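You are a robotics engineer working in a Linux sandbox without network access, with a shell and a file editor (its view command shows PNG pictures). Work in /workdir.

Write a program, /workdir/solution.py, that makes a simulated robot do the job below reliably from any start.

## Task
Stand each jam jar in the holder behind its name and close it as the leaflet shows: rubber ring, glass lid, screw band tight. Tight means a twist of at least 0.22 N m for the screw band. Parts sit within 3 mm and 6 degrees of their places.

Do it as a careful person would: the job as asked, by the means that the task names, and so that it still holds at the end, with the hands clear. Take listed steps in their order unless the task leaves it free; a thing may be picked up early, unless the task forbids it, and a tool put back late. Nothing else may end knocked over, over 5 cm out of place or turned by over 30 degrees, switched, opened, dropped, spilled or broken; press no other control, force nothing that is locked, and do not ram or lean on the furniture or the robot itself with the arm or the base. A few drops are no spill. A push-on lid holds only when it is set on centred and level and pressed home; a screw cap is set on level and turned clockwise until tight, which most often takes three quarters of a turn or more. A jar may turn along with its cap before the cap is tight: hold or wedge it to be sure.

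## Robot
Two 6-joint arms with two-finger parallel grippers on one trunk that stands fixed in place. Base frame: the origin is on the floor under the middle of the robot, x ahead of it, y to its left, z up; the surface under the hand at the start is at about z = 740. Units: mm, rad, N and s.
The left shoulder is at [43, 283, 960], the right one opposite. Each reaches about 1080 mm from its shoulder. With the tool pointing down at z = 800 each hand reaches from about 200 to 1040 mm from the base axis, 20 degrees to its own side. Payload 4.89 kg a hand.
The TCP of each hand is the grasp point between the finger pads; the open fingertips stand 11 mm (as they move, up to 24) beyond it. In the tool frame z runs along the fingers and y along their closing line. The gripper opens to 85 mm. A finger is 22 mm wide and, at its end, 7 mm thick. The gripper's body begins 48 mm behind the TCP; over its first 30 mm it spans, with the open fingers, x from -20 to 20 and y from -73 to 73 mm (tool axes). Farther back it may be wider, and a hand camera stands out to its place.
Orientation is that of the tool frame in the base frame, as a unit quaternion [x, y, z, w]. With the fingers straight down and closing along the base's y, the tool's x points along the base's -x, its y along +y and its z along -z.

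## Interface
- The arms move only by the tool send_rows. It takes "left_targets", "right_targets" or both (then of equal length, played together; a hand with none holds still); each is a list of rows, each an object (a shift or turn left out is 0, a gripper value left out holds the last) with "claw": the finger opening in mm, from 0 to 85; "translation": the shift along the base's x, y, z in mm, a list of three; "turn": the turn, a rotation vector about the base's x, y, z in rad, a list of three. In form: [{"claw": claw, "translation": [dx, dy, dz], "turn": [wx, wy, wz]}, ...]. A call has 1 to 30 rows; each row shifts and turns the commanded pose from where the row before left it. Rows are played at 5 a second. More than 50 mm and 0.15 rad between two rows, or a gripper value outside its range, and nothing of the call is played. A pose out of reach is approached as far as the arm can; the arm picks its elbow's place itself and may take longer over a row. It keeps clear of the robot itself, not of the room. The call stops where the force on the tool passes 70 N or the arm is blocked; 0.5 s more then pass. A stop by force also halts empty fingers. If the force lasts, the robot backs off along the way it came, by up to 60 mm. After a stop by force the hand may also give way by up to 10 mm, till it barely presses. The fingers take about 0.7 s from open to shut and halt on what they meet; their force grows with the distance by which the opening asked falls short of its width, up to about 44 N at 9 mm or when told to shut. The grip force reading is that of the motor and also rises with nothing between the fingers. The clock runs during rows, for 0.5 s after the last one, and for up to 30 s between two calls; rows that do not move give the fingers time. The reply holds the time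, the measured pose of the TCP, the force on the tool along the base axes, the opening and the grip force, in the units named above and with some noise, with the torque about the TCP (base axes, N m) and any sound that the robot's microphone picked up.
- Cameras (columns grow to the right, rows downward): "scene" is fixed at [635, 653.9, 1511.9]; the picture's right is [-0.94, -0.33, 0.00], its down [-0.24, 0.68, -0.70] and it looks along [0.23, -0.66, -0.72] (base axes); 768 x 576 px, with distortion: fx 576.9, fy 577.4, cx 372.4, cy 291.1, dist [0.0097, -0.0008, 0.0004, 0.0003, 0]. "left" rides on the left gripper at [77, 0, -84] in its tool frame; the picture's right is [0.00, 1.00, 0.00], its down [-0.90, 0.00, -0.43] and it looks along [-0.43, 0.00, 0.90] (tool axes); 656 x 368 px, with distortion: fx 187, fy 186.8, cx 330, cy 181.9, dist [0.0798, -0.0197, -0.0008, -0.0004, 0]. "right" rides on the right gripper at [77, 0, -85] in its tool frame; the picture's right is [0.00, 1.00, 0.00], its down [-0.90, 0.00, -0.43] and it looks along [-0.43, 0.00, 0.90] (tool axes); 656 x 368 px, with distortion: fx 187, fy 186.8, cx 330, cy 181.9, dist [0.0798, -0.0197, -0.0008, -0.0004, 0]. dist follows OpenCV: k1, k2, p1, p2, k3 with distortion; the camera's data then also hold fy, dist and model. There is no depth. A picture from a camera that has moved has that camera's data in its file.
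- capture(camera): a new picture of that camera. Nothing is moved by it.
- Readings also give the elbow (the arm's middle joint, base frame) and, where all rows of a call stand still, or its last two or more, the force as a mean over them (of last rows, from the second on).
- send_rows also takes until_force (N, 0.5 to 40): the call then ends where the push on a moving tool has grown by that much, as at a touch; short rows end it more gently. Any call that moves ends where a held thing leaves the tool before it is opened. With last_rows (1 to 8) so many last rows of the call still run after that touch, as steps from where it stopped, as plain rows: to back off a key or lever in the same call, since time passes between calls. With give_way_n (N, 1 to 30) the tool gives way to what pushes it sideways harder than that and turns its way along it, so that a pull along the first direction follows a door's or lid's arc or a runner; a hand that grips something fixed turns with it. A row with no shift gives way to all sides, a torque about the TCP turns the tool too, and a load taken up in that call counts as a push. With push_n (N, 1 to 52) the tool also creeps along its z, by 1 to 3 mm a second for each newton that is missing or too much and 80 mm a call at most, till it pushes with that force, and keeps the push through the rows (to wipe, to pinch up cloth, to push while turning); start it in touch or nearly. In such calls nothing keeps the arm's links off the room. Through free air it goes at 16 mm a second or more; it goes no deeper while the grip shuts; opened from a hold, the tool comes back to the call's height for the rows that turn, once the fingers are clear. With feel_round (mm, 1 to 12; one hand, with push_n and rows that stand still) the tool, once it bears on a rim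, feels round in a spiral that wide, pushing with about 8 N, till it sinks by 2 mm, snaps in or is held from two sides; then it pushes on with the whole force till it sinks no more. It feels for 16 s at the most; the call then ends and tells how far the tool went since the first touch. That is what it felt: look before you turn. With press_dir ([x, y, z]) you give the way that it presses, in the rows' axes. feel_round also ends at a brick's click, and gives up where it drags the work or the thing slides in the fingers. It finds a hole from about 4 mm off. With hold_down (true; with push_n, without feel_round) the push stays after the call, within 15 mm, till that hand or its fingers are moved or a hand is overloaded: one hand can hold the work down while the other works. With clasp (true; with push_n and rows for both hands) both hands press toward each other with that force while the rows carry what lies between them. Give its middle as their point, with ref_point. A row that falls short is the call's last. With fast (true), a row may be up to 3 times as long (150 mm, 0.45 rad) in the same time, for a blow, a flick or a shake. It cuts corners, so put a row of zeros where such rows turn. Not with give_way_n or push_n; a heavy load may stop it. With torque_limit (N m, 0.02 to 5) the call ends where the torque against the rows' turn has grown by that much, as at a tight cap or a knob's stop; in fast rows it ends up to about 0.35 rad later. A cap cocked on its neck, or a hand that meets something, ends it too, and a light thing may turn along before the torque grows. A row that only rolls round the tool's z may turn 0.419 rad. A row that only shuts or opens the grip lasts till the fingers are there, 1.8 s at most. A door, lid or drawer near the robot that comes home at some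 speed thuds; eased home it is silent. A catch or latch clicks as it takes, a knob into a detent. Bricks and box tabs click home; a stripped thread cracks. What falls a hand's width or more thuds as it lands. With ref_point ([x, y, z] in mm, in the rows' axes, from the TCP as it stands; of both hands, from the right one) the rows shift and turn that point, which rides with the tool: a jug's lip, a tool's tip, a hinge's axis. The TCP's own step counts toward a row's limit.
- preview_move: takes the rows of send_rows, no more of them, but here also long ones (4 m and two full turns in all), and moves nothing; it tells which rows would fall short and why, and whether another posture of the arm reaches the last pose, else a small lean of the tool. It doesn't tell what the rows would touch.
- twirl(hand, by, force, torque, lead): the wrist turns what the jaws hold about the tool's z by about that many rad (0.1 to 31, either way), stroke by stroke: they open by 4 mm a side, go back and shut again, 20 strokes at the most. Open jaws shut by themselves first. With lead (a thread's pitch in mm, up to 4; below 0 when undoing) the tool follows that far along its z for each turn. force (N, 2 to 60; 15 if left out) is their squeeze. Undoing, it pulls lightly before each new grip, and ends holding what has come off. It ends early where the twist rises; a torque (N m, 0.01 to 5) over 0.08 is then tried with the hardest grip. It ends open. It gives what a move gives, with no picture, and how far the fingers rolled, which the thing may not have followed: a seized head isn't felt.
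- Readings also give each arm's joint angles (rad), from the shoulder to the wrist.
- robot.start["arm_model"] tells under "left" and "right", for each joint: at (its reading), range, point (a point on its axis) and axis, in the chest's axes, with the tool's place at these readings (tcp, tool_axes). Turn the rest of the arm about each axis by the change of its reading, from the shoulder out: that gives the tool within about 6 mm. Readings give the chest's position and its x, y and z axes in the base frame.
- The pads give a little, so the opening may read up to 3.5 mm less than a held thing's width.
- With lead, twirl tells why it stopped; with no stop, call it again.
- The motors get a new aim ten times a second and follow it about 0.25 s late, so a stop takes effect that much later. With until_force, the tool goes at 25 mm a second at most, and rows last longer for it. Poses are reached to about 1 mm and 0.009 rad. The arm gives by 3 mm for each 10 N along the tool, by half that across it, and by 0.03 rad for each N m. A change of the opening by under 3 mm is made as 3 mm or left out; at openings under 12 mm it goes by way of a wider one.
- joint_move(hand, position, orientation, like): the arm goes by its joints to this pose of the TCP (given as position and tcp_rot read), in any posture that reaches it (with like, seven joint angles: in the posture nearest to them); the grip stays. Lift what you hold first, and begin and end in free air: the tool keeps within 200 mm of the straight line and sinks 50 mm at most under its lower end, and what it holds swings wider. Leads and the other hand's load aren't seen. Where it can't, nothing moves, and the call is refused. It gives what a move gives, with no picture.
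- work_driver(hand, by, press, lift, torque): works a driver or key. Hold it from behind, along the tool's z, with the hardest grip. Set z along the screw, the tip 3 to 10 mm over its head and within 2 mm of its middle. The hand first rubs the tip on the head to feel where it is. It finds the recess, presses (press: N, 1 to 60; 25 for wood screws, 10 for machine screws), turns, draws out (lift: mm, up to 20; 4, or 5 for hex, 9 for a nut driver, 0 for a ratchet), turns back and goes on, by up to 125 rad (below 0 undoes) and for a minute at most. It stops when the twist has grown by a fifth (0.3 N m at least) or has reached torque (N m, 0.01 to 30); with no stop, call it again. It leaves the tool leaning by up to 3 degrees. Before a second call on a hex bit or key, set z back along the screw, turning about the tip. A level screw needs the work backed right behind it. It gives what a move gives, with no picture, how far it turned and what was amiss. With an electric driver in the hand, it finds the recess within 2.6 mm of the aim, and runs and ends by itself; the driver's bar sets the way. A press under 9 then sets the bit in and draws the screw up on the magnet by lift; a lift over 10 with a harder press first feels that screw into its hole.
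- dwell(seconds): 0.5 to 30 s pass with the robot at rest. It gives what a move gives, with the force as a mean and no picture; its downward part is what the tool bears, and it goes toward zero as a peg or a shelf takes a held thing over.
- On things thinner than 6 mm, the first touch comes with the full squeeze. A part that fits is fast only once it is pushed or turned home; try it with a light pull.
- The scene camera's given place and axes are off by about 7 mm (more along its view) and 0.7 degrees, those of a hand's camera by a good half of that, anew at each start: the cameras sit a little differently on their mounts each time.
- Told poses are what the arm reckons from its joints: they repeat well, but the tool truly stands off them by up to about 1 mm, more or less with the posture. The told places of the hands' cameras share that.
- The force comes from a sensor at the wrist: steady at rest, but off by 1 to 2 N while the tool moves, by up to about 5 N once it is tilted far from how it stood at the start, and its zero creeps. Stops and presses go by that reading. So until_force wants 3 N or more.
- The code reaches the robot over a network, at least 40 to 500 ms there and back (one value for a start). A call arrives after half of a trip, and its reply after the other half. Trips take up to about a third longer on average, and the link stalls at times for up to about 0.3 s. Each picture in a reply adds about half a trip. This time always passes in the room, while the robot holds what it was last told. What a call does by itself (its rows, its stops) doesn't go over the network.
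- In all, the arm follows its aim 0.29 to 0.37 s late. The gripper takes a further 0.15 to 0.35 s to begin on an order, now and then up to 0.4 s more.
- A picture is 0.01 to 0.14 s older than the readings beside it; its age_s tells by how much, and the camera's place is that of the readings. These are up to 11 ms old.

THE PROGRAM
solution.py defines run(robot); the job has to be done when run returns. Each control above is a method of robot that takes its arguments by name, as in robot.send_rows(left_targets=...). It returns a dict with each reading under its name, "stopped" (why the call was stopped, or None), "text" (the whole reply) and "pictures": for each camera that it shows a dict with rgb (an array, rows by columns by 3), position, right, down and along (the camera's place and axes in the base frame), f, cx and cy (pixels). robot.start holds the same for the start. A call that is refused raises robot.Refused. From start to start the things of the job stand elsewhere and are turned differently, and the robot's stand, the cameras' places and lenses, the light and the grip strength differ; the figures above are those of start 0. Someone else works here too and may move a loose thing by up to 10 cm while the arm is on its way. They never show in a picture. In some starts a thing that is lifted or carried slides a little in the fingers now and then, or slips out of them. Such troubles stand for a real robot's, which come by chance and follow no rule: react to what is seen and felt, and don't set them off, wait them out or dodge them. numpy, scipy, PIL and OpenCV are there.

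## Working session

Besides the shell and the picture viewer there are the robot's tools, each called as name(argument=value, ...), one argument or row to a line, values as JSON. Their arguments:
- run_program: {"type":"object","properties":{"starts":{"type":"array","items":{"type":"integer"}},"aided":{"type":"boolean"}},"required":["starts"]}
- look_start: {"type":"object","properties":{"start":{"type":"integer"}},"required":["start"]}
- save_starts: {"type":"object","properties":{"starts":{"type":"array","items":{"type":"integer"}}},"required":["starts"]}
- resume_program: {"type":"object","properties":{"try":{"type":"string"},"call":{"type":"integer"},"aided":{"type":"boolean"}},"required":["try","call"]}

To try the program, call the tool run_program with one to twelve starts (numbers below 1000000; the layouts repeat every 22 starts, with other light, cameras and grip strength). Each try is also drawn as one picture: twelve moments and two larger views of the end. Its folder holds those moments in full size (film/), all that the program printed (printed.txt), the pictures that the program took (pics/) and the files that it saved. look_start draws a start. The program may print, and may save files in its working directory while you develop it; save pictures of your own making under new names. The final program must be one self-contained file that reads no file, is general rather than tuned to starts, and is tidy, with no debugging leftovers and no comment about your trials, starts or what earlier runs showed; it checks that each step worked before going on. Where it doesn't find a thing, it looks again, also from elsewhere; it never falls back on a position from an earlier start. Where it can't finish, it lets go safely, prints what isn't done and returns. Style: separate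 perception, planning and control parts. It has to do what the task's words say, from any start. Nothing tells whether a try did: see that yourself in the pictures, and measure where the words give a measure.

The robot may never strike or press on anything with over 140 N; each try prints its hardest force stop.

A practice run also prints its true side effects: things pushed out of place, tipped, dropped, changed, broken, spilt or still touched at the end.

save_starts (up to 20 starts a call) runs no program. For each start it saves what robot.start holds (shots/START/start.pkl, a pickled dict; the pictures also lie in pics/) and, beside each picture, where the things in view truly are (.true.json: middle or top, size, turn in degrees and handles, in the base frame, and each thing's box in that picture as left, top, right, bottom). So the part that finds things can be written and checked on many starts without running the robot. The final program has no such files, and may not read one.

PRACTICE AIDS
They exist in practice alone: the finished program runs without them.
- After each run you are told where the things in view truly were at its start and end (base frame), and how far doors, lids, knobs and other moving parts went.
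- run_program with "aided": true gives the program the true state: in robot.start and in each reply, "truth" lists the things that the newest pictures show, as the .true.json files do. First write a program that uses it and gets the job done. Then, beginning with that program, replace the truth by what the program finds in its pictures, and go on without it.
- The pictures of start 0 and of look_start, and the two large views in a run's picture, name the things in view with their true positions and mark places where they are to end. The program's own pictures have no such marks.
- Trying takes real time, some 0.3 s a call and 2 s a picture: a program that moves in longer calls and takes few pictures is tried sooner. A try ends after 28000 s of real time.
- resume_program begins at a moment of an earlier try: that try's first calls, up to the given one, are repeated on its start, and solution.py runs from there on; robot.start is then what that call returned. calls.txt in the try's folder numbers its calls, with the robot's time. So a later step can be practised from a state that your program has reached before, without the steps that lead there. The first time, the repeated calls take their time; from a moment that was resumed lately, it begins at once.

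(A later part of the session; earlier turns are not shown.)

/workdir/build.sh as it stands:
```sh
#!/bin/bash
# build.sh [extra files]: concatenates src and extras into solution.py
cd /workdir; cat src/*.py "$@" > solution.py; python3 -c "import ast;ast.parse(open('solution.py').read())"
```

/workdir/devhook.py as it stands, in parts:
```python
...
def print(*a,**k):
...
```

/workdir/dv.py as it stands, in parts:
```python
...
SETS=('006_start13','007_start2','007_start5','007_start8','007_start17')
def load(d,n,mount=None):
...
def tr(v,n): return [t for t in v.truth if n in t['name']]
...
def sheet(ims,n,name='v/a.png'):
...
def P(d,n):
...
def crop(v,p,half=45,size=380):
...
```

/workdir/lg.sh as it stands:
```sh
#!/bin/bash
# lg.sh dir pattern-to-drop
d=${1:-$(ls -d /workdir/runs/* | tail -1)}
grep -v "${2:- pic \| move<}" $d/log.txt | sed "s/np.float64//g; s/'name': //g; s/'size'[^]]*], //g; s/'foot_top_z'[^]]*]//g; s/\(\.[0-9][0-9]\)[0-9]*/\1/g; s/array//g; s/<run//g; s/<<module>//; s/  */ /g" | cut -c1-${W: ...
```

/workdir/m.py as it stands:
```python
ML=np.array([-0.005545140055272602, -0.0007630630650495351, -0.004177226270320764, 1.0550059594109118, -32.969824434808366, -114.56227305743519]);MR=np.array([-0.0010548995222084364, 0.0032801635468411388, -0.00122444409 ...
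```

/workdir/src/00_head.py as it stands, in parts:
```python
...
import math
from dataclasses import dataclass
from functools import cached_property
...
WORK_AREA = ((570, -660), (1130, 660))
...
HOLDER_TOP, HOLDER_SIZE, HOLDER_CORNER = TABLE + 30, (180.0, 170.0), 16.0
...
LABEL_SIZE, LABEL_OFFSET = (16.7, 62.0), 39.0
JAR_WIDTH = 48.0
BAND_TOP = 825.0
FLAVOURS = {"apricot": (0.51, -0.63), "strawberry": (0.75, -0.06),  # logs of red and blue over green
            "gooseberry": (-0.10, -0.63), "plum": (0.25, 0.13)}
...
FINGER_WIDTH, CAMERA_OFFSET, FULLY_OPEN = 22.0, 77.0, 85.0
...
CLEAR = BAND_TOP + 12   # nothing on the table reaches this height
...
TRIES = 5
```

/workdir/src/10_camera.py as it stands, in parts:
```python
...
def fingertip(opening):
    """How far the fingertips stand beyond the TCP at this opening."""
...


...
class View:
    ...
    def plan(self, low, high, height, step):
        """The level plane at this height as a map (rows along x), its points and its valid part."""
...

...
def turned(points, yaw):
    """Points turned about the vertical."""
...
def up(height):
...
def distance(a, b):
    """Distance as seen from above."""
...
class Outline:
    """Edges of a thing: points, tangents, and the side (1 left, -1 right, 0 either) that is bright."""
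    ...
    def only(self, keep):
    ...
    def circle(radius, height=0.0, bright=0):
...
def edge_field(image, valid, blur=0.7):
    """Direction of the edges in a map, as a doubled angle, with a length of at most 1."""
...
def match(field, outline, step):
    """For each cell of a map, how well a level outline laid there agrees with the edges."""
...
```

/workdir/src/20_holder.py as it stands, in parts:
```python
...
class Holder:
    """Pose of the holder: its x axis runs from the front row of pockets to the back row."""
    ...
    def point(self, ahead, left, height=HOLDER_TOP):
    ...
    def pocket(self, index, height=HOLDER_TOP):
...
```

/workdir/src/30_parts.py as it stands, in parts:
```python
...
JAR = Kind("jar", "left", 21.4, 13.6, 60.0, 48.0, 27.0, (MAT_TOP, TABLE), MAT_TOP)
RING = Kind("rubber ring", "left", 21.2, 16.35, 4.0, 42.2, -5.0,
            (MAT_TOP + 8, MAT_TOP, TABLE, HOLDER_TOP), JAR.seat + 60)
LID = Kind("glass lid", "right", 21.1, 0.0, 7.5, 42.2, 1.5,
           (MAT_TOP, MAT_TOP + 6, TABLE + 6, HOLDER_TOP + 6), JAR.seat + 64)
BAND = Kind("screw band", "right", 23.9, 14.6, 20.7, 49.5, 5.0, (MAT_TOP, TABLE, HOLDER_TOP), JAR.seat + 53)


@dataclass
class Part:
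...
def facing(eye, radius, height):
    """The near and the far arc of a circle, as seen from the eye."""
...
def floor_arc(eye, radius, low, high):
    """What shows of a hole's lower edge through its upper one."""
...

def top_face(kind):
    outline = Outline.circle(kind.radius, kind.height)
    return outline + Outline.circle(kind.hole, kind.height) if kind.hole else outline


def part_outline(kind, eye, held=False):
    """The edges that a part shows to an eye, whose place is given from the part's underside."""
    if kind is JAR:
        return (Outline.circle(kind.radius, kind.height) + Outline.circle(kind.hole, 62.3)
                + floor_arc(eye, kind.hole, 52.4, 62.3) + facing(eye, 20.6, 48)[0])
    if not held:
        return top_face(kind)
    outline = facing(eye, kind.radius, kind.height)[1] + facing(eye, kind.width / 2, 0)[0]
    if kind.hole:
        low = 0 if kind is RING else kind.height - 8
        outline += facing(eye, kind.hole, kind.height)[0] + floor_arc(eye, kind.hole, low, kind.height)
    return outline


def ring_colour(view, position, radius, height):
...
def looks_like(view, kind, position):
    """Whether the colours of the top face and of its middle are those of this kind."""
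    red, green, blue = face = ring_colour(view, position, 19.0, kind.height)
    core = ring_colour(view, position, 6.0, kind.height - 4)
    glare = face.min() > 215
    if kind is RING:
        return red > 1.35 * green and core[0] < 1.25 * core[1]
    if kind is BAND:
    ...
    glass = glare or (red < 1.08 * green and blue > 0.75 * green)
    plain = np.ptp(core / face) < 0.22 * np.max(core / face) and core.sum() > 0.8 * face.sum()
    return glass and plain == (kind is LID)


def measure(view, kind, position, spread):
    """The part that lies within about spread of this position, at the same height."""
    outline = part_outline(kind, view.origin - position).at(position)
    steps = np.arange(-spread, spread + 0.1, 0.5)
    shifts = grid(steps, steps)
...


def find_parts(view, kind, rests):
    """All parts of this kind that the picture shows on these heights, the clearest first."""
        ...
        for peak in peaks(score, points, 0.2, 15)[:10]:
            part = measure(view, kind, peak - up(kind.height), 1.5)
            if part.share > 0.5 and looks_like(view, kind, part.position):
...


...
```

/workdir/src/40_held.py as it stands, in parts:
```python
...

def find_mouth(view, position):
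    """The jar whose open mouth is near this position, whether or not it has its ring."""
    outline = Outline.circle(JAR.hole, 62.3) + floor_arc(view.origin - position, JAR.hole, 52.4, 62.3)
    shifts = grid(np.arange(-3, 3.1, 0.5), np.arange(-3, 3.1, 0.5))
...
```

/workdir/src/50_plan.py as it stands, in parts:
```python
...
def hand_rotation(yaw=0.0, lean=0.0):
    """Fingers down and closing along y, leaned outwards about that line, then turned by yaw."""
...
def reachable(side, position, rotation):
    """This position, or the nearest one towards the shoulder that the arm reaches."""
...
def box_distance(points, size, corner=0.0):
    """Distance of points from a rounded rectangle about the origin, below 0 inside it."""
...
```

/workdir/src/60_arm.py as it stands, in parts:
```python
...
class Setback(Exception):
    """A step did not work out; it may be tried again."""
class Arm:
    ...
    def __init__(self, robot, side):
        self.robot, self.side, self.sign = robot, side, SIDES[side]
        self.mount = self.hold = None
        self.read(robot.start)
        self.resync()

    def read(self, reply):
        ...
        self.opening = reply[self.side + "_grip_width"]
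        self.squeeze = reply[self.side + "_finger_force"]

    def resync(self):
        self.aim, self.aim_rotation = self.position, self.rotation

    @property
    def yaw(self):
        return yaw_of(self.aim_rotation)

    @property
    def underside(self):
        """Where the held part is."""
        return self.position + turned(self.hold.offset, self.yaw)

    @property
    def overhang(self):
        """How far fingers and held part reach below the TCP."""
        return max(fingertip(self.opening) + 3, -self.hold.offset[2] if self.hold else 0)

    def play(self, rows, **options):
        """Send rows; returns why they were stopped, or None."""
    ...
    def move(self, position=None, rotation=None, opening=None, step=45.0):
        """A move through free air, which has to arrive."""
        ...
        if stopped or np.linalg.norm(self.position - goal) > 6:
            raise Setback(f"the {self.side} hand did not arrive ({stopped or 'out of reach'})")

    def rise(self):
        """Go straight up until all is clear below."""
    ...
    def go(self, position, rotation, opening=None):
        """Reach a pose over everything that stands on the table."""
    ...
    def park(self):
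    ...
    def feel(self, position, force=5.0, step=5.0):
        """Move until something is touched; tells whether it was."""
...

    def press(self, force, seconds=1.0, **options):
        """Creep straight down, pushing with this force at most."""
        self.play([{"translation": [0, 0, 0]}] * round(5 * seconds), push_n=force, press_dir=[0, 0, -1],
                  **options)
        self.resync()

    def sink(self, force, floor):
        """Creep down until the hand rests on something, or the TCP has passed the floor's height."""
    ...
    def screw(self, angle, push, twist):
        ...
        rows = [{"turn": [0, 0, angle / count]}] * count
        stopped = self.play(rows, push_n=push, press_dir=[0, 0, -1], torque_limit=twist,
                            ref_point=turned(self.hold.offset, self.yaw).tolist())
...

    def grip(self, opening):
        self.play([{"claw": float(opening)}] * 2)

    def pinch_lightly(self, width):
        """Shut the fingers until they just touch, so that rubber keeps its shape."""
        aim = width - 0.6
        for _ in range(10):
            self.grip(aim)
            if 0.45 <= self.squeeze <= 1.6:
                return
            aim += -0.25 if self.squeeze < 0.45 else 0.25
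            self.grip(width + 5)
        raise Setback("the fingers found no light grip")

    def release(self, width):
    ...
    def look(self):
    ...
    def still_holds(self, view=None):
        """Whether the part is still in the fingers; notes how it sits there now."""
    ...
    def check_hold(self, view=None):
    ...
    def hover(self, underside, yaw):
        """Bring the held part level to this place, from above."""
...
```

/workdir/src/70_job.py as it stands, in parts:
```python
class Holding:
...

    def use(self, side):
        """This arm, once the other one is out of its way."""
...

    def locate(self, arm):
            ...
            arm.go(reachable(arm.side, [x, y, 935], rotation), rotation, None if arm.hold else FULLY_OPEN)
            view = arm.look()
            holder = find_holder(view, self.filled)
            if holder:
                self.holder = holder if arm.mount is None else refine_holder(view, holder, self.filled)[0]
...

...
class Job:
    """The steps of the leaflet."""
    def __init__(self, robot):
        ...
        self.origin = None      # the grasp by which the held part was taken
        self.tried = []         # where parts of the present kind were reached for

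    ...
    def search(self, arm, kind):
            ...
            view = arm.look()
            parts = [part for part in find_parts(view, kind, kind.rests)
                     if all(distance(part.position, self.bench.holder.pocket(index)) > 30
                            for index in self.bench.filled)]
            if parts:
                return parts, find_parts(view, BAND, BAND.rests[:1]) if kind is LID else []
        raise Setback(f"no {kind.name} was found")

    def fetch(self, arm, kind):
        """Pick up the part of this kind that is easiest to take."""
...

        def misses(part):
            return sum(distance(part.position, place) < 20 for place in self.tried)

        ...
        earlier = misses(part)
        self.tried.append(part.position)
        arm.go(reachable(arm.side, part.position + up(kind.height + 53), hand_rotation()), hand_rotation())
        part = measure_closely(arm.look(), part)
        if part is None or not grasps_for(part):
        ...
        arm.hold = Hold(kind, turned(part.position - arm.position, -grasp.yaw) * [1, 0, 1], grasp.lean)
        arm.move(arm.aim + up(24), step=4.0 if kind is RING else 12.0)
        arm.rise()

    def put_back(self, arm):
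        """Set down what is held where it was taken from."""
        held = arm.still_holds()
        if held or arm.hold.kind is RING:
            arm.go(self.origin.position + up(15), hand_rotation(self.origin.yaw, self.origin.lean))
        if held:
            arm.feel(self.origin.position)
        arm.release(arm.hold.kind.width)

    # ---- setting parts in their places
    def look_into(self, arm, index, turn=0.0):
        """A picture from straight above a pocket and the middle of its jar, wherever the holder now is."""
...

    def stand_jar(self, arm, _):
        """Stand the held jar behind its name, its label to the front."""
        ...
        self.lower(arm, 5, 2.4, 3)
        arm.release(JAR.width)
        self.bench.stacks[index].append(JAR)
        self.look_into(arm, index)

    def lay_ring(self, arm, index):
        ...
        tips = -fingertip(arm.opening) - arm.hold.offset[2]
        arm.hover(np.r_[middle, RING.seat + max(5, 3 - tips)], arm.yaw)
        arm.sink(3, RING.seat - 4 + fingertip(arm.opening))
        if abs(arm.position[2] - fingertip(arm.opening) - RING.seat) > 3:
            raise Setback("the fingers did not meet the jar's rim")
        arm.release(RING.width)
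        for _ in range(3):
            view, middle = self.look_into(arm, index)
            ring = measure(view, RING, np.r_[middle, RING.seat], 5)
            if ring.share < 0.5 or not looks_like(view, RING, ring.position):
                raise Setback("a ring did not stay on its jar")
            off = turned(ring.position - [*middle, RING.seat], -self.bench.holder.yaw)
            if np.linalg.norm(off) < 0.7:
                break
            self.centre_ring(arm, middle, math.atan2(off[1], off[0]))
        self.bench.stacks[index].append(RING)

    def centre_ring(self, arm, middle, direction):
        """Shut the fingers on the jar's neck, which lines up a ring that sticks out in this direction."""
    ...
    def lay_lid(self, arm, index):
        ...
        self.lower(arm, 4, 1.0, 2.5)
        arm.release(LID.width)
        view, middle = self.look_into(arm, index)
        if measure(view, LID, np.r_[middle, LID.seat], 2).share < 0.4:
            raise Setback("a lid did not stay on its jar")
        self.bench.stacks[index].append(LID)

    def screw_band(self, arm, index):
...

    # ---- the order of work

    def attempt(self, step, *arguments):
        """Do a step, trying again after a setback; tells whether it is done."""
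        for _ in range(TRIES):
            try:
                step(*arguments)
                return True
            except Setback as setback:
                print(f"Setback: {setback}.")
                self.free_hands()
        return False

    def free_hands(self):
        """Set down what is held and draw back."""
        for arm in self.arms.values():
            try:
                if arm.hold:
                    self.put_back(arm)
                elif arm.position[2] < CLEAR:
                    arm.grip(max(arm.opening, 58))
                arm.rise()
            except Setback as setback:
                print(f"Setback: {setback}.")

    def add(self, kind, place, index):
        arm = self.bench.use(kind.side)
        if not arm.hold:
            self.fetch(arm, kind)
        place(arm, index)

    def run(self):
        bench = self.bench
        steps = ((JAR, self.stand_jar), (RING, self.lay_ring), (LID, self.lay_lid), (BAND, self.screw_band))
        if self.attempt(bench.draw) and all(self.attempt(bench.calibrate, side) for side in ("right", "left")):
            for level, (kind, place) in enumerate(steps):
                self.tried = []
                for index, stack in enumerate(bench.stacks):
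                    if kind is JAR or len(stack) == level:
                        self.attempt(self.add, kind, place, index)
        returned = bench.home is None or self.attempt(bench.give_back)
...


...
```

```bash
cd /workdir; python3 - <<'E'
import re
def sub(f,a,b):
    s=open(f).read(); assert s.count(a)==1,(f,a,s.count(a)); open(f,'w').write(s.replace(a,b))
f='src/30_parts.py'
sub(f,'''def top_face(kind):''','''def mouth_outline(eye):
    """The edge of the jam in a jar, and the mouth's lip where it shows apart from that or hides it."""
    lip = Outline.circle(JAR.hole, JAR_LIP)
    behind = lip.points + (lip.points - eye) * (JAR_LIP - JAM_LEVEL) / (eye[2] - JAR_LIP)
    gap = np.hypot(behind[:, 0], behind[:, 1]) - JAR.hole
    return floor_arc(eye, JAR.hole, JAM_LEVEL, JAR_LIP) + lip.only((gap < 0) | (gap > 2.5))


def top_face(kind):''')
sub(f,'''        return (Outline.circle(kind.radius, kind.height) + Outline.circle(kind.hole, 62.3)
                + floor_arc(eye, kind.hole, 52.4, 62.3) + facing(eye, 20.6, 48)[0])''',
'''        return Outline.circle(kind.radius, kind.height) + mouth_outline(eye) + facing(eye, 20.6, 48)[0]''')
sub(f,'''    plain = np.ptp(core / face) < 0.22 * np.max(core / face) and core.sum() > 0.8 * face.sum()
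    return glass and plain == (kind is LID)''','''    plain = np.ptp(core / face) < 0.22 * np.max(core / face) and core.sum() > 0.8 * face.sum()
    return glass and (plain or kind is JAR)''')
sub('src/00_head.py','JAR_WIDTH = 48.0\n','JAR_WIDTH, JAM_LEVEL, JAR_LIP = 48.0, 52.4, 62.3\n')
f='src/40_held.py'
sub(f,'''Outline.circle(JAR.hole, 62.3) + floor_arc(view.origin - position, JAR.hole, 52.4, 62.3)''','mouth_outline(view.origin - position)')
E
cat > t10.py <<'E'
from dv import *
for n,p in ((81,(749.3,36.8)),(111,(750,-45)),(141,(669.8,36.4)),(172,(669.6,-45.5)),(190,(750,-45)),(219,(750,-45)),(246,(750,-45)),(396,(669.6,-45.5)),(358,(749.3,36.8))):
    v=P('021_start1',n);j=find_mouth(v,np.array([*p,752.])+[1.5,-1,0]);k=measure(v,JAR,np.array([*p,752.]),3);r=measure(v,RING,np.array([*p,812.]),3)
    print(n,j.position,round(j.share,2),'JAR',k.position,round(k.share,2),'RING',r.position,round(r.share,2),ring_colour(v,r.position,19,4))
for n in (51,):
    v=P('021_start1',n);print([(p.position.round(),round(p.share,2)) for p in find_parts(v,JAR,JAR.rests)],[t['centre'] for t in tr(v,'jam jar')])
for d in SETS:
    import pickle;M=pickle.load(open('mounts.pkl','rb'))
    v=load(d,'sl');print(d,[(p.position.round().tolist(),round(p.share,2)) for p in find_parts(v,JAR,JAR.rests)],[t['centre'][:2] for t in tr(v,'jam jar')])
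E
python3 t10.py
```

```text
81 [748.88  37.04 752.  ] 0.78 JAR [749.15  36.7  752.  ] 0.76 RING [749.55  37.06 812.  ] 0.46 [167.95 185.61 172.99]
111 [749.99 -45.09 752.  ] 0.78 JAR [750.33 -45.25 752.  ] 0.79 RING [750.62 -44.83 812.  ] 0.48 [165.27 182.68 167.84]
141 [669.75  36.75 752.  ] 0.81 JAR [669.83  36.32 752.  ] 0.82 RING [670.13  36.73 812.  ] 0.45 [150.96 169.95 159.09]
172 [669.5  -45.29 752.  ] 0.8 JAR [669.75 -45.58 752.  ] 0.78 RING [670.32 -45.33 812.  ] 0.5 [163.25 185.04 169.27]
190 [750.05 -45.03 752.  ] 0.76 JAR [750.37 -45.21 752.  ] 0.78 RING [750.71 -44.85 812.  ] 0.52 [157.55 173.63 159.66]
219 [749.96 -44.74 752.  ] 0.93 JAR [749.85 -44.63 752.  ] 0.77 RING [749.82 -44.51 812.  ] 0.68 [179.53  80.17  58.27]
246 [749.72 -44.66 752.  ] 0.89 JAR [749.65 -44.56 752.  ] 0.67 RING [749.5  -44.41 812.  ] 0.84 [166.75  73.35  53.21]
396 [669.41 -45.4  752.  ] 0.89 JAR [669.68 -45.62 752.  ] 0.76 RING [670.12 -45.29 812.  ] 0.5 [161.54 183.31 168.06]
358 [749.12  36.45 752.  ] 0.78 JAR [749.33  36.21 752.  ] 0.81 RING [749.71  36.58 812.  ] 0.47 [181.86 200.78 187.53]
[(array([929., 317., 752.]), np.float64(0.91)), (array([935., 238., 752.]), np.float64(0.84)), (array([937., 163., 752.]), np.float64(0.57)), (array([921., 393., 752.]), np.float64(0.53))] [[935.0, 239.0, 783.0], [942.0, 159.0, 783.0], [923.0, 398.0, 783.0], [929.0, 318.0, 783.0]]
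006_start13 [([932.0, 317.0, 752.0], np.float64(0.89)), ([926.0, 239.0, 752.0], np.float64(0.74))] [[930.0, 242.0], [925.0, 163.0], [955.0, 391.0], [935.0, 322.0]]
007_start2 [([943.0, 209.0, 752.0], np.float64(0.88))] [[937.0, 293.0], [943.0, 214.0], [925.0, 453.0], [931.0, 373.0]]
007_start5 [([879.0, 135.0, 752.0], np.float64(0.9)), ([845.0, 385.0, 752.0], np.float64(0.51))] [[907.0, 232.0], [877.0, 140.0], [954.0, 385.0], [931.0, 309.0]]
007_start8 [([949.0, 216.0, 740.0], np.float64(0.9)), ([963.0, 315.0, 740.0], np.float64(0.79))] [[953.0, 311.0], [939.0, 215.0], [936.0, 447.0], [939.0, 375.0]]
007_start17 [] [[924.0, 176.0], [942.0, 116.0], [913.0, 368.0], [918.0, 274.0]]
```

```bash
cd /workdir; cat > t10.py <<'E'
from dv import *
import pickle;M=pickle.load(open('mounts.pkl','rb'));print(list(M)[:4])
ims=[]
for d in SETS+('021',):
    v=load(d,'sl',M.get((d,'left'),M.get((d,'l')))) if d!='021' else P('021_start1',51)
    image,points,valid=v.plan(*WORK_AREA,812,1.5);score=match(edge_field(image,valid),top_face(JAR),1.5)
    print(d,v.origin,v.tool.position)
    for t in tr(v,'jam jar'):
        c=np.array(t['centre'])-up(31);near=np.hypot(*(points[...,:2]-c[:2]).T).T<8
        pk=points[near][score[near].argmax()]
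        p=measure(v,JAR,pk-up(60),1.5);print('  ',t['name'][:5],round(float(score[near].max()),2),pk[:2]-c[:2],p.position-c,round(p.share,2),looks_like(v,JAR,p.position),ring_colour(v,p.position,19,60))
        ims.append(crop(v,c+up(45),40,250))
sheet(ims,6)
E
python3 t10.py
```

```text
[('006_start13', 'l'), ('006_start13', 'r'), ('007_start2', 'l'), ('007_start2', 'r')]Traceback (most recent call last):
  File "/workdir/t10.py", line 5, in <module>
    v=load(d,'sl',M.get((d,'left'),M.get((d,'l')))) if d!='021' else P('021_start1',51)
      ~~~~^^^^^^^^^^^^^^^^^^^^^^^^^^^^^^^^^^^^^^^^^
  File "/workdir/dv.py", line 7, in load
    v=View(r['pictures'][h],Tool(s[h+'_position'],Rotation.from_quat(s[h+'_tcp_rot']),s[h+'_grip_width']) if h!='scene' else None,mount);v.truth=r.get('truth');v.r=r;v.h=h
  File "/workdir/src/10_camera.py", line 27, in __init__
    self.seat(given if mount is None else mount)
    ~~~~~~~~~^^^^^^^^^^^^^^^^^^^^^^^^^^^^^^^^^^^
  File "/workdir/src/10_camera.py", line 31, in seat
    self.mount = np.array(mount)
                 ~~~~~~~~^^^^^^^
ValueError: setting an array element with a sequence. The requested array has an inhomogeneous shape after 1 dimensions. The detected shape was (2,) + inhomogeneous part.
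```

View /workdir/v/a.png

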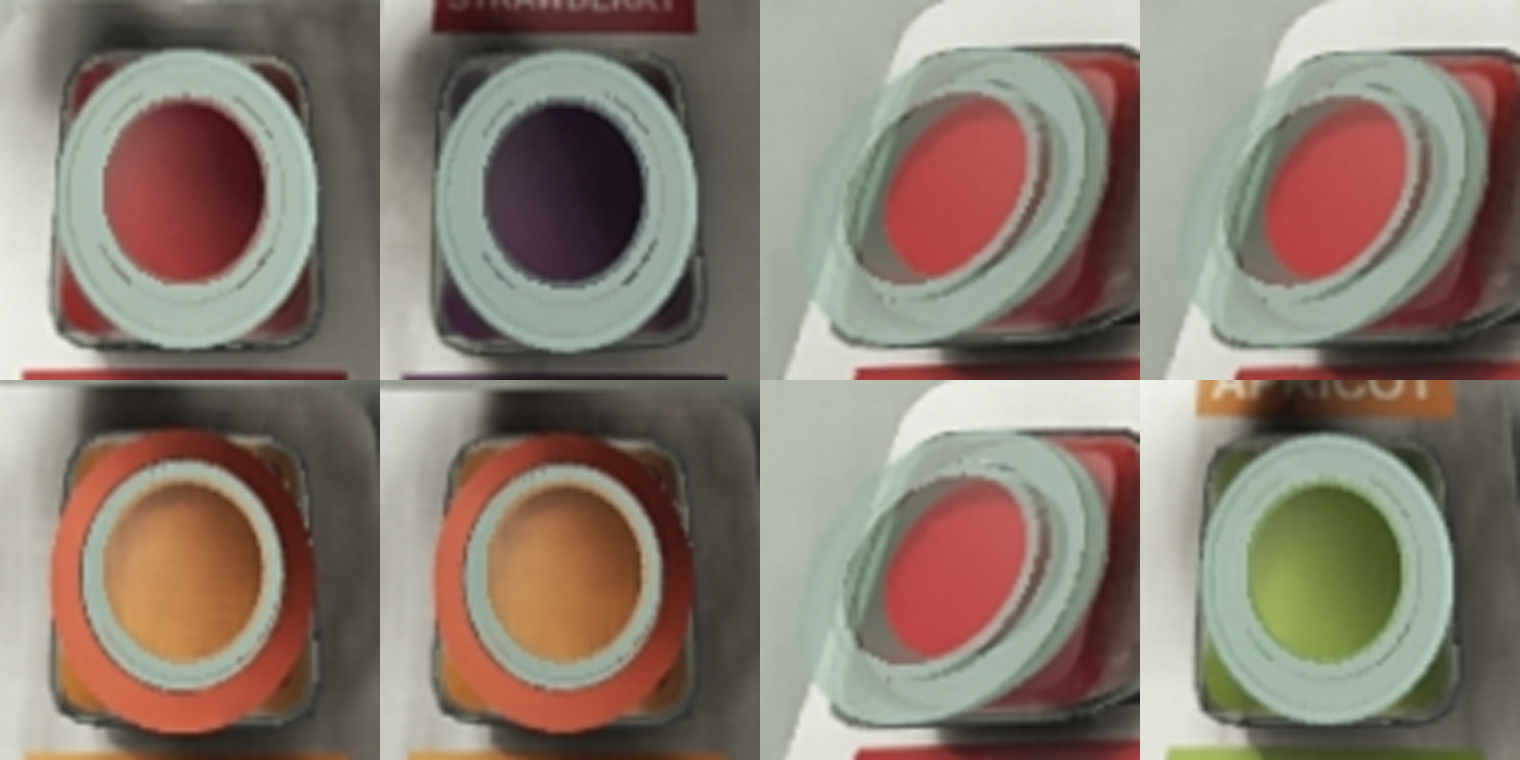

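```bash
cd /workdir; sed -i "s/M.get((d,'left'),M.get((d,'l')))/M[d,'l'][0]/" t10.py; python3 t10.py
```

```text
[('006_start13', 'l'), ('006_start13', 'r'), ('007_start2', 'l'), ('007_start2', 'r')]
006_start13 [ 723.84  271.81 1028.11] [799.8 270.  939.6]
   straw 0.6 [1.5 1. ] [0.85 1.24 0.  ] 0.81 True [153.35 164.09 140.75]
   apric 0.16 [-1.  2.] [ 1.32 -0.22  0.  ] 0.61 True [33.58 31.59 27.7 ]
   plum  0.05 [-7.  -2.5] [-5.9  -1.22  0.  ] 0.19 True [35.33 33.6  29.54]
   goose 0.61 [1. 2.] [0.18 1.73 0.  ] 0.9 True [152.27 168.08 141.66]
007_start2 [ 721.59  273.09 1026.68] [799.5 269.7 939.5]
   straw 0.6 [0.5 4. ] [-0.06  4.59  0.  ] 0.85 True [167.5  180.46 158.14]
   apric 0.59 [2.  3.5] [1.82 3.44 0.  ] 0.89 True [169.16 182.5  156.52]
   plum  0.36 [-7.   1.5] [-3.53  3.81  0.  ] 0.92 True [161.54 178.86 154.75]
   goose 0.1 [-5.5 -2.5] [-9.36 -4.58  0.  ] 0.45 False [49.64 55.59 41.09]
007_start5 [ 723.88  271.56 1021.89] [800.1 270.1 940. ]
   straw 0.63 [-7.  2.] [-8.66  2.18  0.  ] 0.52 True [148.48 154.78 143.07]
   apric 0.35 [-5.5  5.5] [-6.22  7.05  0.  ] 0.54 True [150.36 154.94 135.16]
   plum  0.12 [-6. -4.] [-4.31 -2.6   0.  ] 0.39 False [43.28 40.07 35.25]
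   goose 0.56 [-7.  0.] [-5.08  1.84  0.  ] 0.49 True [146.48 171.31 154.57]
007_start8 [ 720.6   268.76 1031.53] [800.7 270.6 940. ]
   straw 0.6 [1. 1.] [0.82 0.79 0.  ] 0.8 True [172.62 175.58 152.47]
   apric 0.56 [1.5 1. ] [1.39 0.29 0.  ] 0.86 True [175.61 176.27 151.62]
   plum  0.13 [-7.5  0. ] [-9.79 -3.62  0.  ] 0.32 True [100.33 100.92  86.88]
   goose 0.21 [1.5 1.5] [0.1  1.31 0.  ] 0.68 True [144.73 151.46 127.38]
007_start17 [ 723.02  271.79 1026.3 ] [800.3 270.5 939.8]
   straw 0.34 [-6.  4.] [-9.13  4.57  0.  ] 0.7 True [117.4  117.54 106.  ]
   apric 0.0 [-4.5 -0.5] [-6. -2.  0.] 0.0 False [56.99 50.5  44.47]
   plum  0.2 [-7. -2.] [-9.64 -1.25  0.  ] 0.49 True [40.87 45.92 38.65]
   goose 0.57 [-6.  2.] [-4.01  1.42  0.  ] 0.3 True [141.29 161.36 138.75]
021 [ 820.74  272.91 1038.91] [899.9 270.9 949.8]
   straw 0.59 [-0.5 -0.5] [ 0.25 -1.06  0.  ] 0.84 True [171.72 189.17 180.4 ]
   apric 0.57 [-4.5  3. ] [-0.72 -1.1   0.  ] 0.7 True [170.41 185.38 170.9 ]
   plum  0.65 [-3.5 -5. ] [-2.15 -4.57  0.  ] 0.52 True [143.91 164.44 152.43]
   goose 0.58 [-3.5 -1.5] [ 0.41 -0.56  0.  ] 0.9 True [175.6  196.29 183.5 ]
```

```bash
cd /workdir; python3 - <<'E'
def sub(f,a,b):
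    s=open(f).read(); assert s.count(a)==1,(f,a,s.count(a)); open(f,'w').write(s.replace(a,b))
f='src/30_parts.py'
sub(f,'steps = np.arange(-spread, spread + 0.1, 0.5)','steps = np.linspace(-spread, spread, 15)')
sub(f,'part = measure(view, kind, peak - up(kind.height), 1.5)','part = measure(view, kind, peak - up(kind.height), 6 if kind is JAR else 2)')
f='src/60_arm.py'
sub(f,'''        self.mount = self.hold = None
''','''        self.mount = self.hold = None
        self.tare = 0.0     # the upward force that the wrist reads in free air
''')
sub(f,'''        self.squeeze = reply[self.side + "_finger_force"]
''','''        self.squeeze = reply[self.side + "_finger_force"]
        self.support = reply[self.side + "_wrist_force"][2]
''')
sub(f,'''            raise Setback(f"the {self.side} hand did not arrive ({stopped or 'out of reach'})")
''','''            raise Setback(f"the {self.side} hand did not arrive ({stopped or 'it fell short'})")
        self.tare = self.support
''')
sub(f,'''        self.play([{"translation": [0, 0, 0]}] * round(5 * seconds), push_n=force, press_dir=[0, 0, -1],
                  **options)
''','''        self.play([{"translation": [0, 0, 0]}] * round(5 * seconds), **self.pushing(force), **options)
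''')
sub(f,'''    def press(self, force''','''    def pushing(self, force):
        return {"push_n": max(force + self.tare, 1.0), "press_dir": [0, 0, -1]}

    def press(self, force''')
sub(f,'''push_n=push, press_dir=[0, 0, -1], torque_limit=twist,''','''**self.pushing(push), torque_limit=twist,''')
sub(f,'''        aim = width - 0.6
        for _ in range(10):
            self.grip(aim)
            if 0.45 <= self.squeeze <= 1.6:
                return
            aim += -0.25 if self.squeeze < 0.45 else 0.25
''','''        aim = width - 0.4
        for _ in range(20):
            self.grip(aim)
            if 0.35 <= self.squeeze <= 1.15:
                return
            aim += -0.15 if self.squeeze < 0.35 else 0.15
''')
sub(f,'''        self.play([{"claw": float(opening)}] * 2)''','''        self.play([{"claw": float(min(opening, FULLY_OPEN))}] * 2)''')

f='src/70_job.py'
sub(f,'''            parts = [part for part in find_parts(view, kind, kind.rests)
                     if all(distance(part.position, self.bench.holder.pocket(index)) > 30
                            for index in self.bench.filled)]
            if parts:
                return parts, find_parts(view, BAND, BAND.rests[:1]) if kind is LID else []
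''','''            parts = [part for part in find_parts(view, kind, kind.rests) if self.bench.is_loose(part)]
            if parts:
                return parts, self.bench.jars + (find_parts(view, BAND, BAND.rests[:1]) if kind is LID else [])
''')
sub(f,'''    def use(self, side):''','''    @property
    def jars(self):
        return [Part(JAR, self.holder.pocket(index, JAR.seat)) for index in self.filled]

    def is_loose(self, part):
        """Whether a part can lie where it was seen: beside the holder, or on it between the jars."""
        inside = box_distance(turned(part.position - self.holder.point(0, 0), -self.holder.yaw), HOLDER_SIZE)
        if part.position[2] < HOLDER_TOP:
            return inside > 10
        return inside < 0 and all(distance(part.position, jar.position) > 40 for jar in self.jars)

    def use(self, side):''')
sub(f,'''        arm.go(reachable(arm.side, part.position + up(kind.height + 53), hand_rotation()), hand_rotation())
''','''        station = part.position + up(kind.height + 53)
        if any(distance(station, jar.position) < 130 for jar in self.bench.jars):
            station[2] = max(station[2], CLEAR + arm.overhang)
        arm.go(reachable(arm.side, station, hand_rotation()), hand_rotation())
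''')
sub(f,'''        arm.move(arm.aim + up(24), step=4.0 if kind is RING else 12.0)
        arm.rise()
''','''        arm.move(arm.aim + up(24), step=4.0 if kind is RING else 12.0)
        arm.check_hold()
''')
sub(f,'''        held = arm.still_holds()
        if held or arm.hold.kind is RING:
            arm.go(self.origin.position + up(15), hand_rotation(self.origin.yaw, self.origin.lean))
        if held:
            arm.feel(self.origin.position)
        arm.release(arm.hold.kind.width)
''','''        held = arm.still_holds()
        if held or arm.hold.kind is RING:
            arm.go(self.origin.position + up(15), hand_rotation(self.origin.yaw, self.origin.lean))
        if held:
            arm.feel(self.origin.position, 4, 2)
        arm.release(arm.hold.kind.width)
''')
sub(f,'''        view = arm.look()
        arm.check_hold(view)
        flavour,''','''        arm.rise()
        view = arm.look()
        arm.check_hold(view)
        flavour,''')
sub(f,'''        arm.hover(np.r_[middle, RING.seat + max(5, 3 - tips)], arm.yaw)
        arm.sink(3, RING.seat - 4 + fingertip(arm.opening))
        if abs(arm.position[2] - fingertip(arm.opening) - RING.seat) > 3:
            raise Setback("the fingers did not meet the jar's rim")
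        arm.release(RING.width)
        for _ in range(3):
            view, middle = self.look_into(arm, index)
            ring = measure(view, RING, np.r_[middle, RING.seat], 5)
            if ring.share < 0.5 or not looks_like(view, RING, ring.position):
                raise Setback("a ring did not stay on its jar")
''','''        arm.hover(np.r_[middle, RING.seat + max(5, 3 - tips)], arm.yaw)
        arm.sink(4, RING.seat - 2 + fingertip(arm.opening))
        if abs(arm.position[2] - fingertip(arm.opening) - RING.seat) > 4:
            raise Setback("the fingers did not meet the jar's rim")
        self.leave(arm, index)
        for _ in range(3):
            view, middle = self.look_into(arm, index)
            ring = measure(view, RING, np.r_[middle, RING.seat], 5)
            if not looks_like(view, RING, ring.position):
                self.bench.stacks[index].pop()
                raise Setback("a ring did not stay on its jar")
''')
sub(f,'''            self.centre_ring(arm, middle, math.atan2(off[1], off[0]))
        self.bench.stacks[index].append(RING)
''','''            self.centre_ring(arm, middle, math.atan2(off[1], off[0]))
''')
sub(f,'''        arm.release(JAR.width)
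        self.bench.stacks[index].append(JAR)
''','''        self.leave(arm, index)
''')
sub(f,'''        arm.release(LID.width)
        view, middle = self.look_into(arm, index)
        if measure(view, LID, np.r_[middle, LID.seat], 2).share < 0.4:
            raise Setback("a lid did not stay on its jar")
        self.bench.stacks[index].append(LID)
''','''        self.leave(arm, index)
        self.look_into(arm, index)
''')
sub(f,'''    def stand_jar(self''','''    def leave(self, arm, index):
        """Let go of the held part, which now belongs to this pocket."""
        self.bench.stacks[index].append(arm.hold.kind)
        arm.release(arm.hold.kind.width)

    def stand_jar(self''')
s=open(f).read()
i=s.index('    # ---- the order of work')
s=s[:i]+'''    # ---- the order of work

    def attempt(self, step, *arguments, tries=TRIES):
        """Do a step, trying again after a setback; tells whether it is done."""
        for _ in range(tries):
            try:
                step(*arguments)
                return True
            except Setback as setback:
                print(f"Setback: {setback}.")
                self.free_hands()
        return False

    def free_hands(self):
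        """Set down what is held and draw back."""
        for arm in self.arms.values():
            try:
                if arm.hold:
                    self.put_back(arm)
                elif arm.position[2] < CLEAR:
                    arm.grip(max(arm.opening, 58))
                arm.rise()
            except Setback as setback:
                print(f"Setback: {setback}.")

    def add(self, kind, index):
        arm = self.bench.use(kind.side)
        if not arm.hold:
            self.fetch(arm, kind)
        {JAR: self.stand_jar, RING: self.lay_ring, LID: self.lay_lid, BAND: self.screw_band}[kind](arm, index)

    def fill(self):
        """Add the parts in the leaflet's order: first all jars, then all rings, lids and bands."""
        setbacks = Counter()
        while True:
            due = [(len(stack), index) for index, stack in enumerate(self.bench.stacks)
                   if len(stack) < len(KINDS) and setbacks[len(stack), index] < TRIES]
            if not due:
                return
            level, index = min(due)
            setbacks[level, index] += not self.attempt(self.add, KINDS[level], index, tries=1)

    def run(self):
        bench = self.bench
        if self.attempt(bench.draw) and all(self.attempt(bench.calibrate, side) for side in ("right", "left")):
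            self.fill()
        returned = bench.home is None or self.attempt(bench.give_back)
        for arm in self.arms.values():
            self.attempt(arm.park)
        undone = [f"{name}: no {kind.name}" for name, stack in zip(bench.names or FLAVOURS, bench.stacks)
                  for kind in KINDS if kind not in stack]
        undone += [] if returned else ["the holder is not back in its place"]
        print("Not done: " + "; ".join(undone) if undone else "All four jars stand closed behind their names.")


def run(robot):
    Job(robot).run()
'''
s=s.replace('''        self.tried = []         # where parts of the present kind were reached for''','''        self.tried = []         # the parts that were reached for''')
s=s.replace('''sum(distance(part.position, place) < 20 for place in self.tried)''','''sum(other.kind is kind and distance(part.position, other.position) < 20 for other in self.tried)''')
s=s.replace('self.tried.append(part.position)','self.tried.append(part)')
open(f,'w').write(s)
sub('src/00_head.py','from dataclasses','from collections import Counter\nfrom dataclasses')
sub('src/30_parts.py','''JAR.seat + 53)
''','''JAR.seat + 53)
KINDS = (JAR, RING, LID, BAND)
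''')
E
cat > exp6.py <<'E'
def run(robot):
    J=Job(robot);b=J.bench;J.arms['left'].mount=ML;J.arms['right'].mount=MR
    b.holder=Holder(699.4,-4.6,0.);b.names=['apricot','strawberry','gooseberry','plum'];b.stacks=[[JAR] for _ in range(4)]
    J.fill()
    for a in J.arms.values(): a.park()
E
./build.sh m.py exp6.py devhook.py
```

```text
(no output)
```

resume_program(
  try="021_start1",
  call=175,
  aided=true,
)

```text
start 1: the program ran to its end; ended at 917 s after 298 calls; force stops 0; side effects: none; picture: runs/023_start1/film.png
truly, at the start (base frame, mm): marble jar holder middle [906.0, 11.0, 755.0], turned -89.0 degrees; strawberry jam jar middle [935.0, 239.0, 783.0], turned -86.0 degrees; apricot jam jar middle [942.0, 159.0, 783.0], turned -86.0 degrees; plum jam jar middle [923.0, 398.0, 783.0], turned -86.0 degrees; gooseberry jam jar middle [929.0, 318.0, 783.0], turned -86.0 degrees; rubber ring middle [841.0, 392.0, 762.0], turned -86.0 degrees; rubber ring middle [848.0, 312.0, 762.0], turned -86.0 degrees; rubber ring middle [854.0, 232.0, 762.0], turned -86.0 degrees; rubber ring middle [860.0, 153.0, 762.0], turned -86.0 degrees; glass lid middle [795.0, -175.0, 753.0], turned -74.0 degrees; glass lid middle [816.0, -252.0, 753.0], turned -74.0 degrees; glass lid middle [838.0, -329.0, 753.0], turned -74.0 degrees; glass lid middle [860.0, -406.0, 753.0], turned -74.0 degrees; screw band middle [874.0, -153.0, 762.0], turned -164.0 degrees; screw band middle [895.0, -230.0, 762.0], turned -164.0 degrees; screw band middle [917.0, -307.0, 762.0], turned -164.0 degrees
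truly, at the end (base frame, mm): marble jar holder middle [699.0, -4.0, 755.0], turned -90.0 degrees; strawberry jam jar middle [749.0, 37.0, 783.0], turned -90.0 degrees; apricot jam jar middle [750.0, -46.0, 783.0], turned -90.0 degrees; plum jam jar middle [669.0, 36.0, 783.0], turned -87.0 degrees; gooseberry jam jar middle [669.0, -46.0, 783.0], turned -89.0 degrees; rubber ring middle [750.0, -47.0, 814.0], turned -83.0 degrees; rubber ring middle [748.0, -43.0, 821.0], turned -90.0 degrees; rubber ring middle [702.0, -27.0, 788.0], turned 118.0 degrees; rubber ring middle [747.0, -42.0, 818.0], turned -91.0 degrees; glass lid middle [795.0, -175.0, 753.0], turned -74.0 degrees; glass lid middle [816.0, -252.0, 753.0], turned -74.0 degrees; glass lid middle [838.0, -329.0, 753.0], turned -74.0 degrees; glass lid middle [860.0, -406.0, 753.0], turned -74.0 degrees; screw band middle [874.0, -153.0, 762.0], turned -164.0 degrees; screw band middle [895.0, -230.0, 762.0], turned -164.0 degrees; screw band middle [917.0, -307.0, 762.0], turned -164.0 degrees
Setback: a ring did not stay on its jar.
Setback: a ring did not stay on its jar.
Setback: a ring did not stay on its jar.
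Setback: a ring did not stay on its jar.
Setback: no rubber ring was found.
Setback: no rubber ring was found.
Setback: no rubber ring was found.
Setback: no rubber ring was found.
Setback: no rubber ring was found.
Setback: no rubber ring was found.
Setback: no rubber ring was found.
Setback: no rubber ring was found.
Setback: no rubber ring was found.
Setback: no rubber ring was found.
Setback: no rubber ring was found.
Setback: no rubber ring was found.
Setback: no rubber ring was found.
Setback: no rubber ring was found.
Setback: no rubber ring was found.
Setback: no rubber ring was found.
```

```bash
cd /workdir; W=170 ./lg.sh runs/023_start1 ' pic \|settle<\|move<rise\|move<go' | sed -n '1,32p'
```

```text
 = find_parts rubber ring [842. 391. 760.]1.00 [860. 152. 760.]1.00 [848. 312. 760.]1.00 [854. 232. 760.]0.99
 = measure_closely rubber ring [841.56 391.38 760. ] sh 0.94 yaw 0 | true-est [-0.56 0.62 0. ] tilt 0 yaw -86.0 rubbe
#6 t336.1 l move<fetch<add [841.8, 391.6, 804.3] [0.3, 0.0, -0.1] F [-0.1, -0.4, 0.7] Mz 0.03 w 56.4 0.0 
#8 t339.4 l feel<fetch<add [841.3, 390.9, 777.1] [-0.1, 0.2, 0.3] F [-0.4, -0.7, 1.1] Mz 0.02 w 56.4 0.0 
#9 t341.1 l grip<pinch_lightly<fetch [841.3, 390.9, 777.2] [-0.1, 0.2, 0.3] F [-0.2, -0.8, 1.3] Mz 0.03 w 42.4 0.1 
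#10 t342.5 l grip<pinch_lightly<fetch [841.3, 390.9, 777.2] [-0.1, 0.2, 0.3] F [-0.1, -0.6, 1.1] Mz 0.02 w 47.1 0.0 
#11 t344.0 l grip<pinch_lightly<fetch [841.3, 390.9, 777.2] [-0.1, 0.2, 0.3] F [-0.2, -0.7, 1.1] Mz 0.02 w 42.0 1.4 
#12 t345.5 l grip<pinch_lightly<fetch [841.3, 390.9, 777.2] [-0.1, 0.2, 0.3] F [-0.1, -0.6, 0.8] Mz 0.03 w 46.7 0.0 
#13 t347.1 l grip<pinch_lightly<fetch [841.3, 390.9, 777.2] [-0.1, 0.2, 0.3] F [-0.3, -0.5, 1.0] Mz 0.03 w 42.0 0.2 
#14 t348.8 l grip<pinch_lightly<fetch [841.3, 390.9, 777.2] [-0.1, 0.2, 0.3] F [-0.2, -0.5, 1.3] Mz 0.02 w 47.1 0.1 
#15 t350.5 l grip<pinch_lightly<fetch [841.3, 390.9, 777.2] [-0.1, 0.2, 0.3] F [-0.1, -0.7, 1.2] Mz 0.02 w 42.0 0.3 
#16 t352.0 l grip<pinch_lightly<fetch [841.3, 390.9, 777.2] [-0.1, 0.2, 0.3] F [-0.1, -0.6, 1.2] Mz 0.02 w 47.1 0.0 
#17 t353.7 l grip<pinch_lightly<fetch [841.3, 390.9, 777.2] [-0.1, 0.2, 0.3] F [0.0, -0.6, 1.2] Mz 0.03 w 42.0 2.8 
#18 t355.4 l grip<pinch_lightly<fetch [841.3, 390.9, 777.2] [-0.1, 0.2, 0.3] F [-0.1, -0.7, 0.9] Mz 0.02 w 46.7 0.0 
#19 t357.1 l grip<pinch_lightly<fetch [841.3, 390.9, 777.2] [-0.1, 0.2, 0.3] F [-0.1, -0.4, 1.1] Mz 0.02 w 42.0 0.7 
#20 t359.5 l move<fetch<add [841.4, 391.1, 801.3] [-0.1, 0.2, 0.3] F [-0.1, -0.8, 0.6] Mz 0.02 w 42.0 0.6 
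 = measure_hold rubber ring off [ 0.17 -0.02 -17.14] d [-0.1 -0.02 0.06] lean 0.0 dl 0.0 | true-est [-0.57 -0.08 -0.16] tilt 0 yaw -85.0 rubbe
 = measure_hold rubber ring off [ 0.64 -0.11 -17.58] d [ 0.47 -0.08 -0.43] lean 0.0 dl 0.0 | true-est [0.17 0.31 0.28] tilt 0 yaw -85.0 rubbe
 = find_mouth jar [749.83 -44.74 752. ] sh 0.91 yaw 0 | true-est [ 0.17 -0.26 0. ] tilt 0 yaw -90.0 apric
#25 t368.7 l move<hover<lay_ring [749.5, -44.7, 862.8] [-0.1, -0.1, 0.0] F [0.0, -0.7, 0.6] Mz 0.02 w 42.0 0.2 
#31 t377.7 l press<sink<lay_ring [749.0, -45.6, 832.6] [-0.1, -0.1, 0.0] F [0.6, -1.0, 2.7] Mz 0.01 w 42.4 0.9 
#32 t379.8 l press<sink<lay_ring [749.0, -45.6, 832.5] [-0.1, -0.1, 0.0] F [-0.5, -0.4, 5.6] Mz 0.02 w 42.4 0.9 
#33 t381.9 l grip<release<leave [749.0, -45.6, 832.5] [-0.1, 0.0, 0.0] F [0.0, -0.4, 1.3] Mz 0.01 w 53.2 0.1 
 = find_mouth jar [749.85 -44.97 752. ] sh 0.94 yaw 0 | true-est [ 0.15 -0.03 0. ] tilt 0 yaw -90.0 apric
 = measure rubber ring [749.44 -45.2 812. ] sh 0.79 yaw 0 | true-est [-0.44 0.2 0. ] tilt 0 yaw -85.0 rubbe
!! Setback: a ring did not stay on its jar.
 = find_parts rubber ring [860. 152. 760.]1.00 [854. 232. 760.]1.00 [848. 312. 760.]1.00
 = measure_closely rubber ring [859.79 151.93 760. ] sh 0.95 yaw 0 | true-est [0.21 1.07 0. ] tilt 0 yaw -86.0 rubbe
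#42 t396.7 l move<fetch<add [860.1, 152.1, 803.8] [-0.1, 0.2, 0.2] F [-0.3, -0.2, 1.1] Mz 0.0 w 56.0 0.1 
#46 t402.6 l feel<fetch<add [859.8, 151.9, 777.0] [-0.2, 0.1, -0.2] F [0.2, -0.5, 1.3] Mz 0.02 w 56.0 0.1 
#47 t404.3 l grip<pinch_lightly<fetch [859.8, 151.9, 777.1] [-0.2, 0.1, -0.2] F [-0.1, -0.4, 1.2] Mz 0.02 w 42.0 0.1 
#48 t406.0 l grip<pinch_lightly<fetch [859.8, 151.9, 777.1] [-0.2, 0.1, -0.2] F [0.1, -0.4, 1.4] Mz 0.02 w 47.1 0.1 
```

```bash
cd /workdir; W=130 ./lg.sh runs/023_start1 ' pic ' | grep "lay_ring\|settle<hover" | sed -n '1,36p'
```

```text
#25 t368.7 l move<hover<lay_ring [749.5, -44.7, 862.8] [-0.1, -0.1, 0.0] F [0.0, -0.7, 0.6] Mz 0.02 w 42.0 0.2 
#26 t370.6 l move<settle<hover [749.6, -44.7, 837.0] [0.3, 0.0, 0.0] F [-0.4, -0.4, 1.2] Mz 0.04 w 42.0 0.4 
#27 t371.9 l move<settle<hover [749.6, -44.8, 838.2] [-0.1, 0.0, 0.0] F [-0.2, 0.0, 0.9] Mz 0.02 w 42.0 0.9 
#28 t373.1 l move<settle<hover [749.6, -44.7, 837.1] [-0.1, 0.0, 0.0] F [-0.4, -0.4, 0.8] Mz 0.02 w 42.0 0.8 
#29 t374.4 l move<settle<hover [749.6, -44.7, 837.2] [-0.1, 0.0, 0.0] F [-0.2, -0.7, 1.1] Mz 0.02 w 42.0 0.9 
#30 t375.7 l move<settle<hover [749.6, -44.7, 837.2] [-0.1, 0.0, 0.0] F [-0.3, -0.3, 1.2] Mz 0.01 w 42.0 0.6 
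#31 t377.7 l press<sink<lay_ring [749.0, -45.6, 832.6] [-0.1, -0.1, 0.0] F [0.6, -1.0, 2.7] Mz 0.01 w 42.4 0.9 
#32 t379.8 l press<sink<lay_ring [749.0, -45.6, 832.5] [-0.1, -0.1, 0.0] F [-0.5, -0.4, 5.6] Mz 0.02 w 42.4 0.9 
#59 t424.7 l move<hover<lay_ring [749.6, -44.9, 862.0] [0.3, 0.5, 0.3] F [0.1, -0.5, 0.4] Mz 0.02 w 42.0 0.1 
#60 t426.5 l move<settle<hover [749.9, -45.3, 837.4] [-0.2, 0.1, -0.1] F [-0.1, -0.4, 1.0] Mz 0.03 w 42.0 0.9 
#61 t427.8 l move<settle<hover [749.9, -45.3, 837.5] [-0.2, 0.1, -0.1] F [-0.5, -0.6, 1.0] Mz 0.03 w 42.0 0.3 
#62 t429.1 l move<settle<hover [749.9, -45.3, 837.5] [-0.2, -0.3, 0.1] F [-0.1, -0.6, 0.9] Mz 0.03 w 42.0 1.0 
#63 t430.3 l move<settle<hover [749.5, -45.0, 837.4] [-0.2, -0.3, 0.1] F [-0.2, -0.6, 0.9] Mz 0.03 w 42.0 0.7 
#64 t432.4 l press<sink<lay_ring [749.5, -44.9, 837.1] [-0.3, -0.3, 0.0] F [-0.7, 0.1, 4.3] Mz 0.01 w 42.0 0.9 
#99 t489.9 l move<hover<lay_ring [749.5, -45.4, 862.0] [0.3, -0.0, 0.2] F [0.2, -0.4, 1.6] Mz 0.01 w 42.0 0.7 
#100 t491.8 l move<settle<hover [749.8, -44.8, 837.8] [0.3, -0.0, 0.2] F [-0.3, 0.6, 3.6] Mz 0.02 w 42.0 0.5 
#101 t493.9 l press<sink<lay_ring [749.8, -44.9, 837.6] [0.3, 0.0, -0.1] F [-0.8, 0.6, 7.1] Mz 0.0 w 42.4 1.2 
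#124 t531.4 l move<hover<lay_ring [749.2, -45.3, 862.5] [-0.2, 0.1, -0.1] F [-0.1, -0.5, 1.0] Mz 0.0 w 42.0 0.1 
#125 t533.3 l move<settle<hover [749.8, -44.8, 839.6] [-0.1, 0.1, 0.1] F [-0.9, 1.8, 5.5] Mz 0.04 w 42.8 0.8 
#126 t534.6 l move<settle<hover [749.7, -44.6, 839.4] [-0.2, 0.0, 0.1] F [0.3, 1.5, 6.5] Mz 0.01 w 42.8 1.9 
#127 t535.8 l move<settle<hover [749.7, -44.8, 839.3] [-0.1, -0.3, 0.0] F [-0.3, 2.7, 7.3] Mz 0.02 w 42.8 2.0 
#128 t537.1 l move<settle<hover [749.3, -44.1, 838.6] [-0.1, -0.1, 0.1] F [0.2, 2.7, 7.3] Mz 0.0 w 42.8 2.9 
#129 t538.4 l move<settle<hover [749.0, -44.2, 838.2] [-0.1, -0.1, 0.2] F [0.3, 3.8, 7.3] Mz 0.0 w 43.1 3.0 
#130 t539.6 l move<settle<hover [748.8, -44.3, 838.2] [-0.1, 0.0, 0.2] F [0.1, 3.5, 7.2] Mz 0.01 w 43.1 3.4 
#131 t540.9 l move<settle<hover [749.5, -44.5, 837.5] [-0.1, -0.0, -0.1] F [0.3, 4.9, 8.3] Mz 0.0 w 43.1 3.8 
#132 t542.2 l move<settle<hover [749.4, -44.2, 837.3] [-0.1, -0.0, -0.1] F [0.8, 5.0, 7.3] Mz -0.01 w 43.1 3.1 
#133 t544.3 l press<sink<lay_ring [749.5, -44.4, 837.1] [-0.1, 0.0, 0.0] F [-1.0, 6.6, 10.7] Mz -0.02 w 43.5 4.4 
```

```bash
cd /workdir; python3 - <<'E'
def sub(f,a,b):
    s=open(f).read(); assert s.count(a)==1,(f,a,s.count(a)); open(f,'w').write(s.replace(a,b))
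f='src/70_job.py'
sub(f,'''            if not looks_like(view, RING, ring.position):''','''            if not has_ring(view, middle):''')
open('src/40_held.py','a').write('')
sub('src/40_held.py','''def find_mouth(''','''def has_ring(view, middle):
    """Whether the rim of the jar that stands here has the rubber's colour."""
    red, green, _ = ring_colour(view, np.r_[middle, RING.seat], 19.0, RING.height)
    return red > 1.1 * green


def find_mouth(''')
E
./build.sh m.py exp6.py devhook.py
```

```text
(no output)
```

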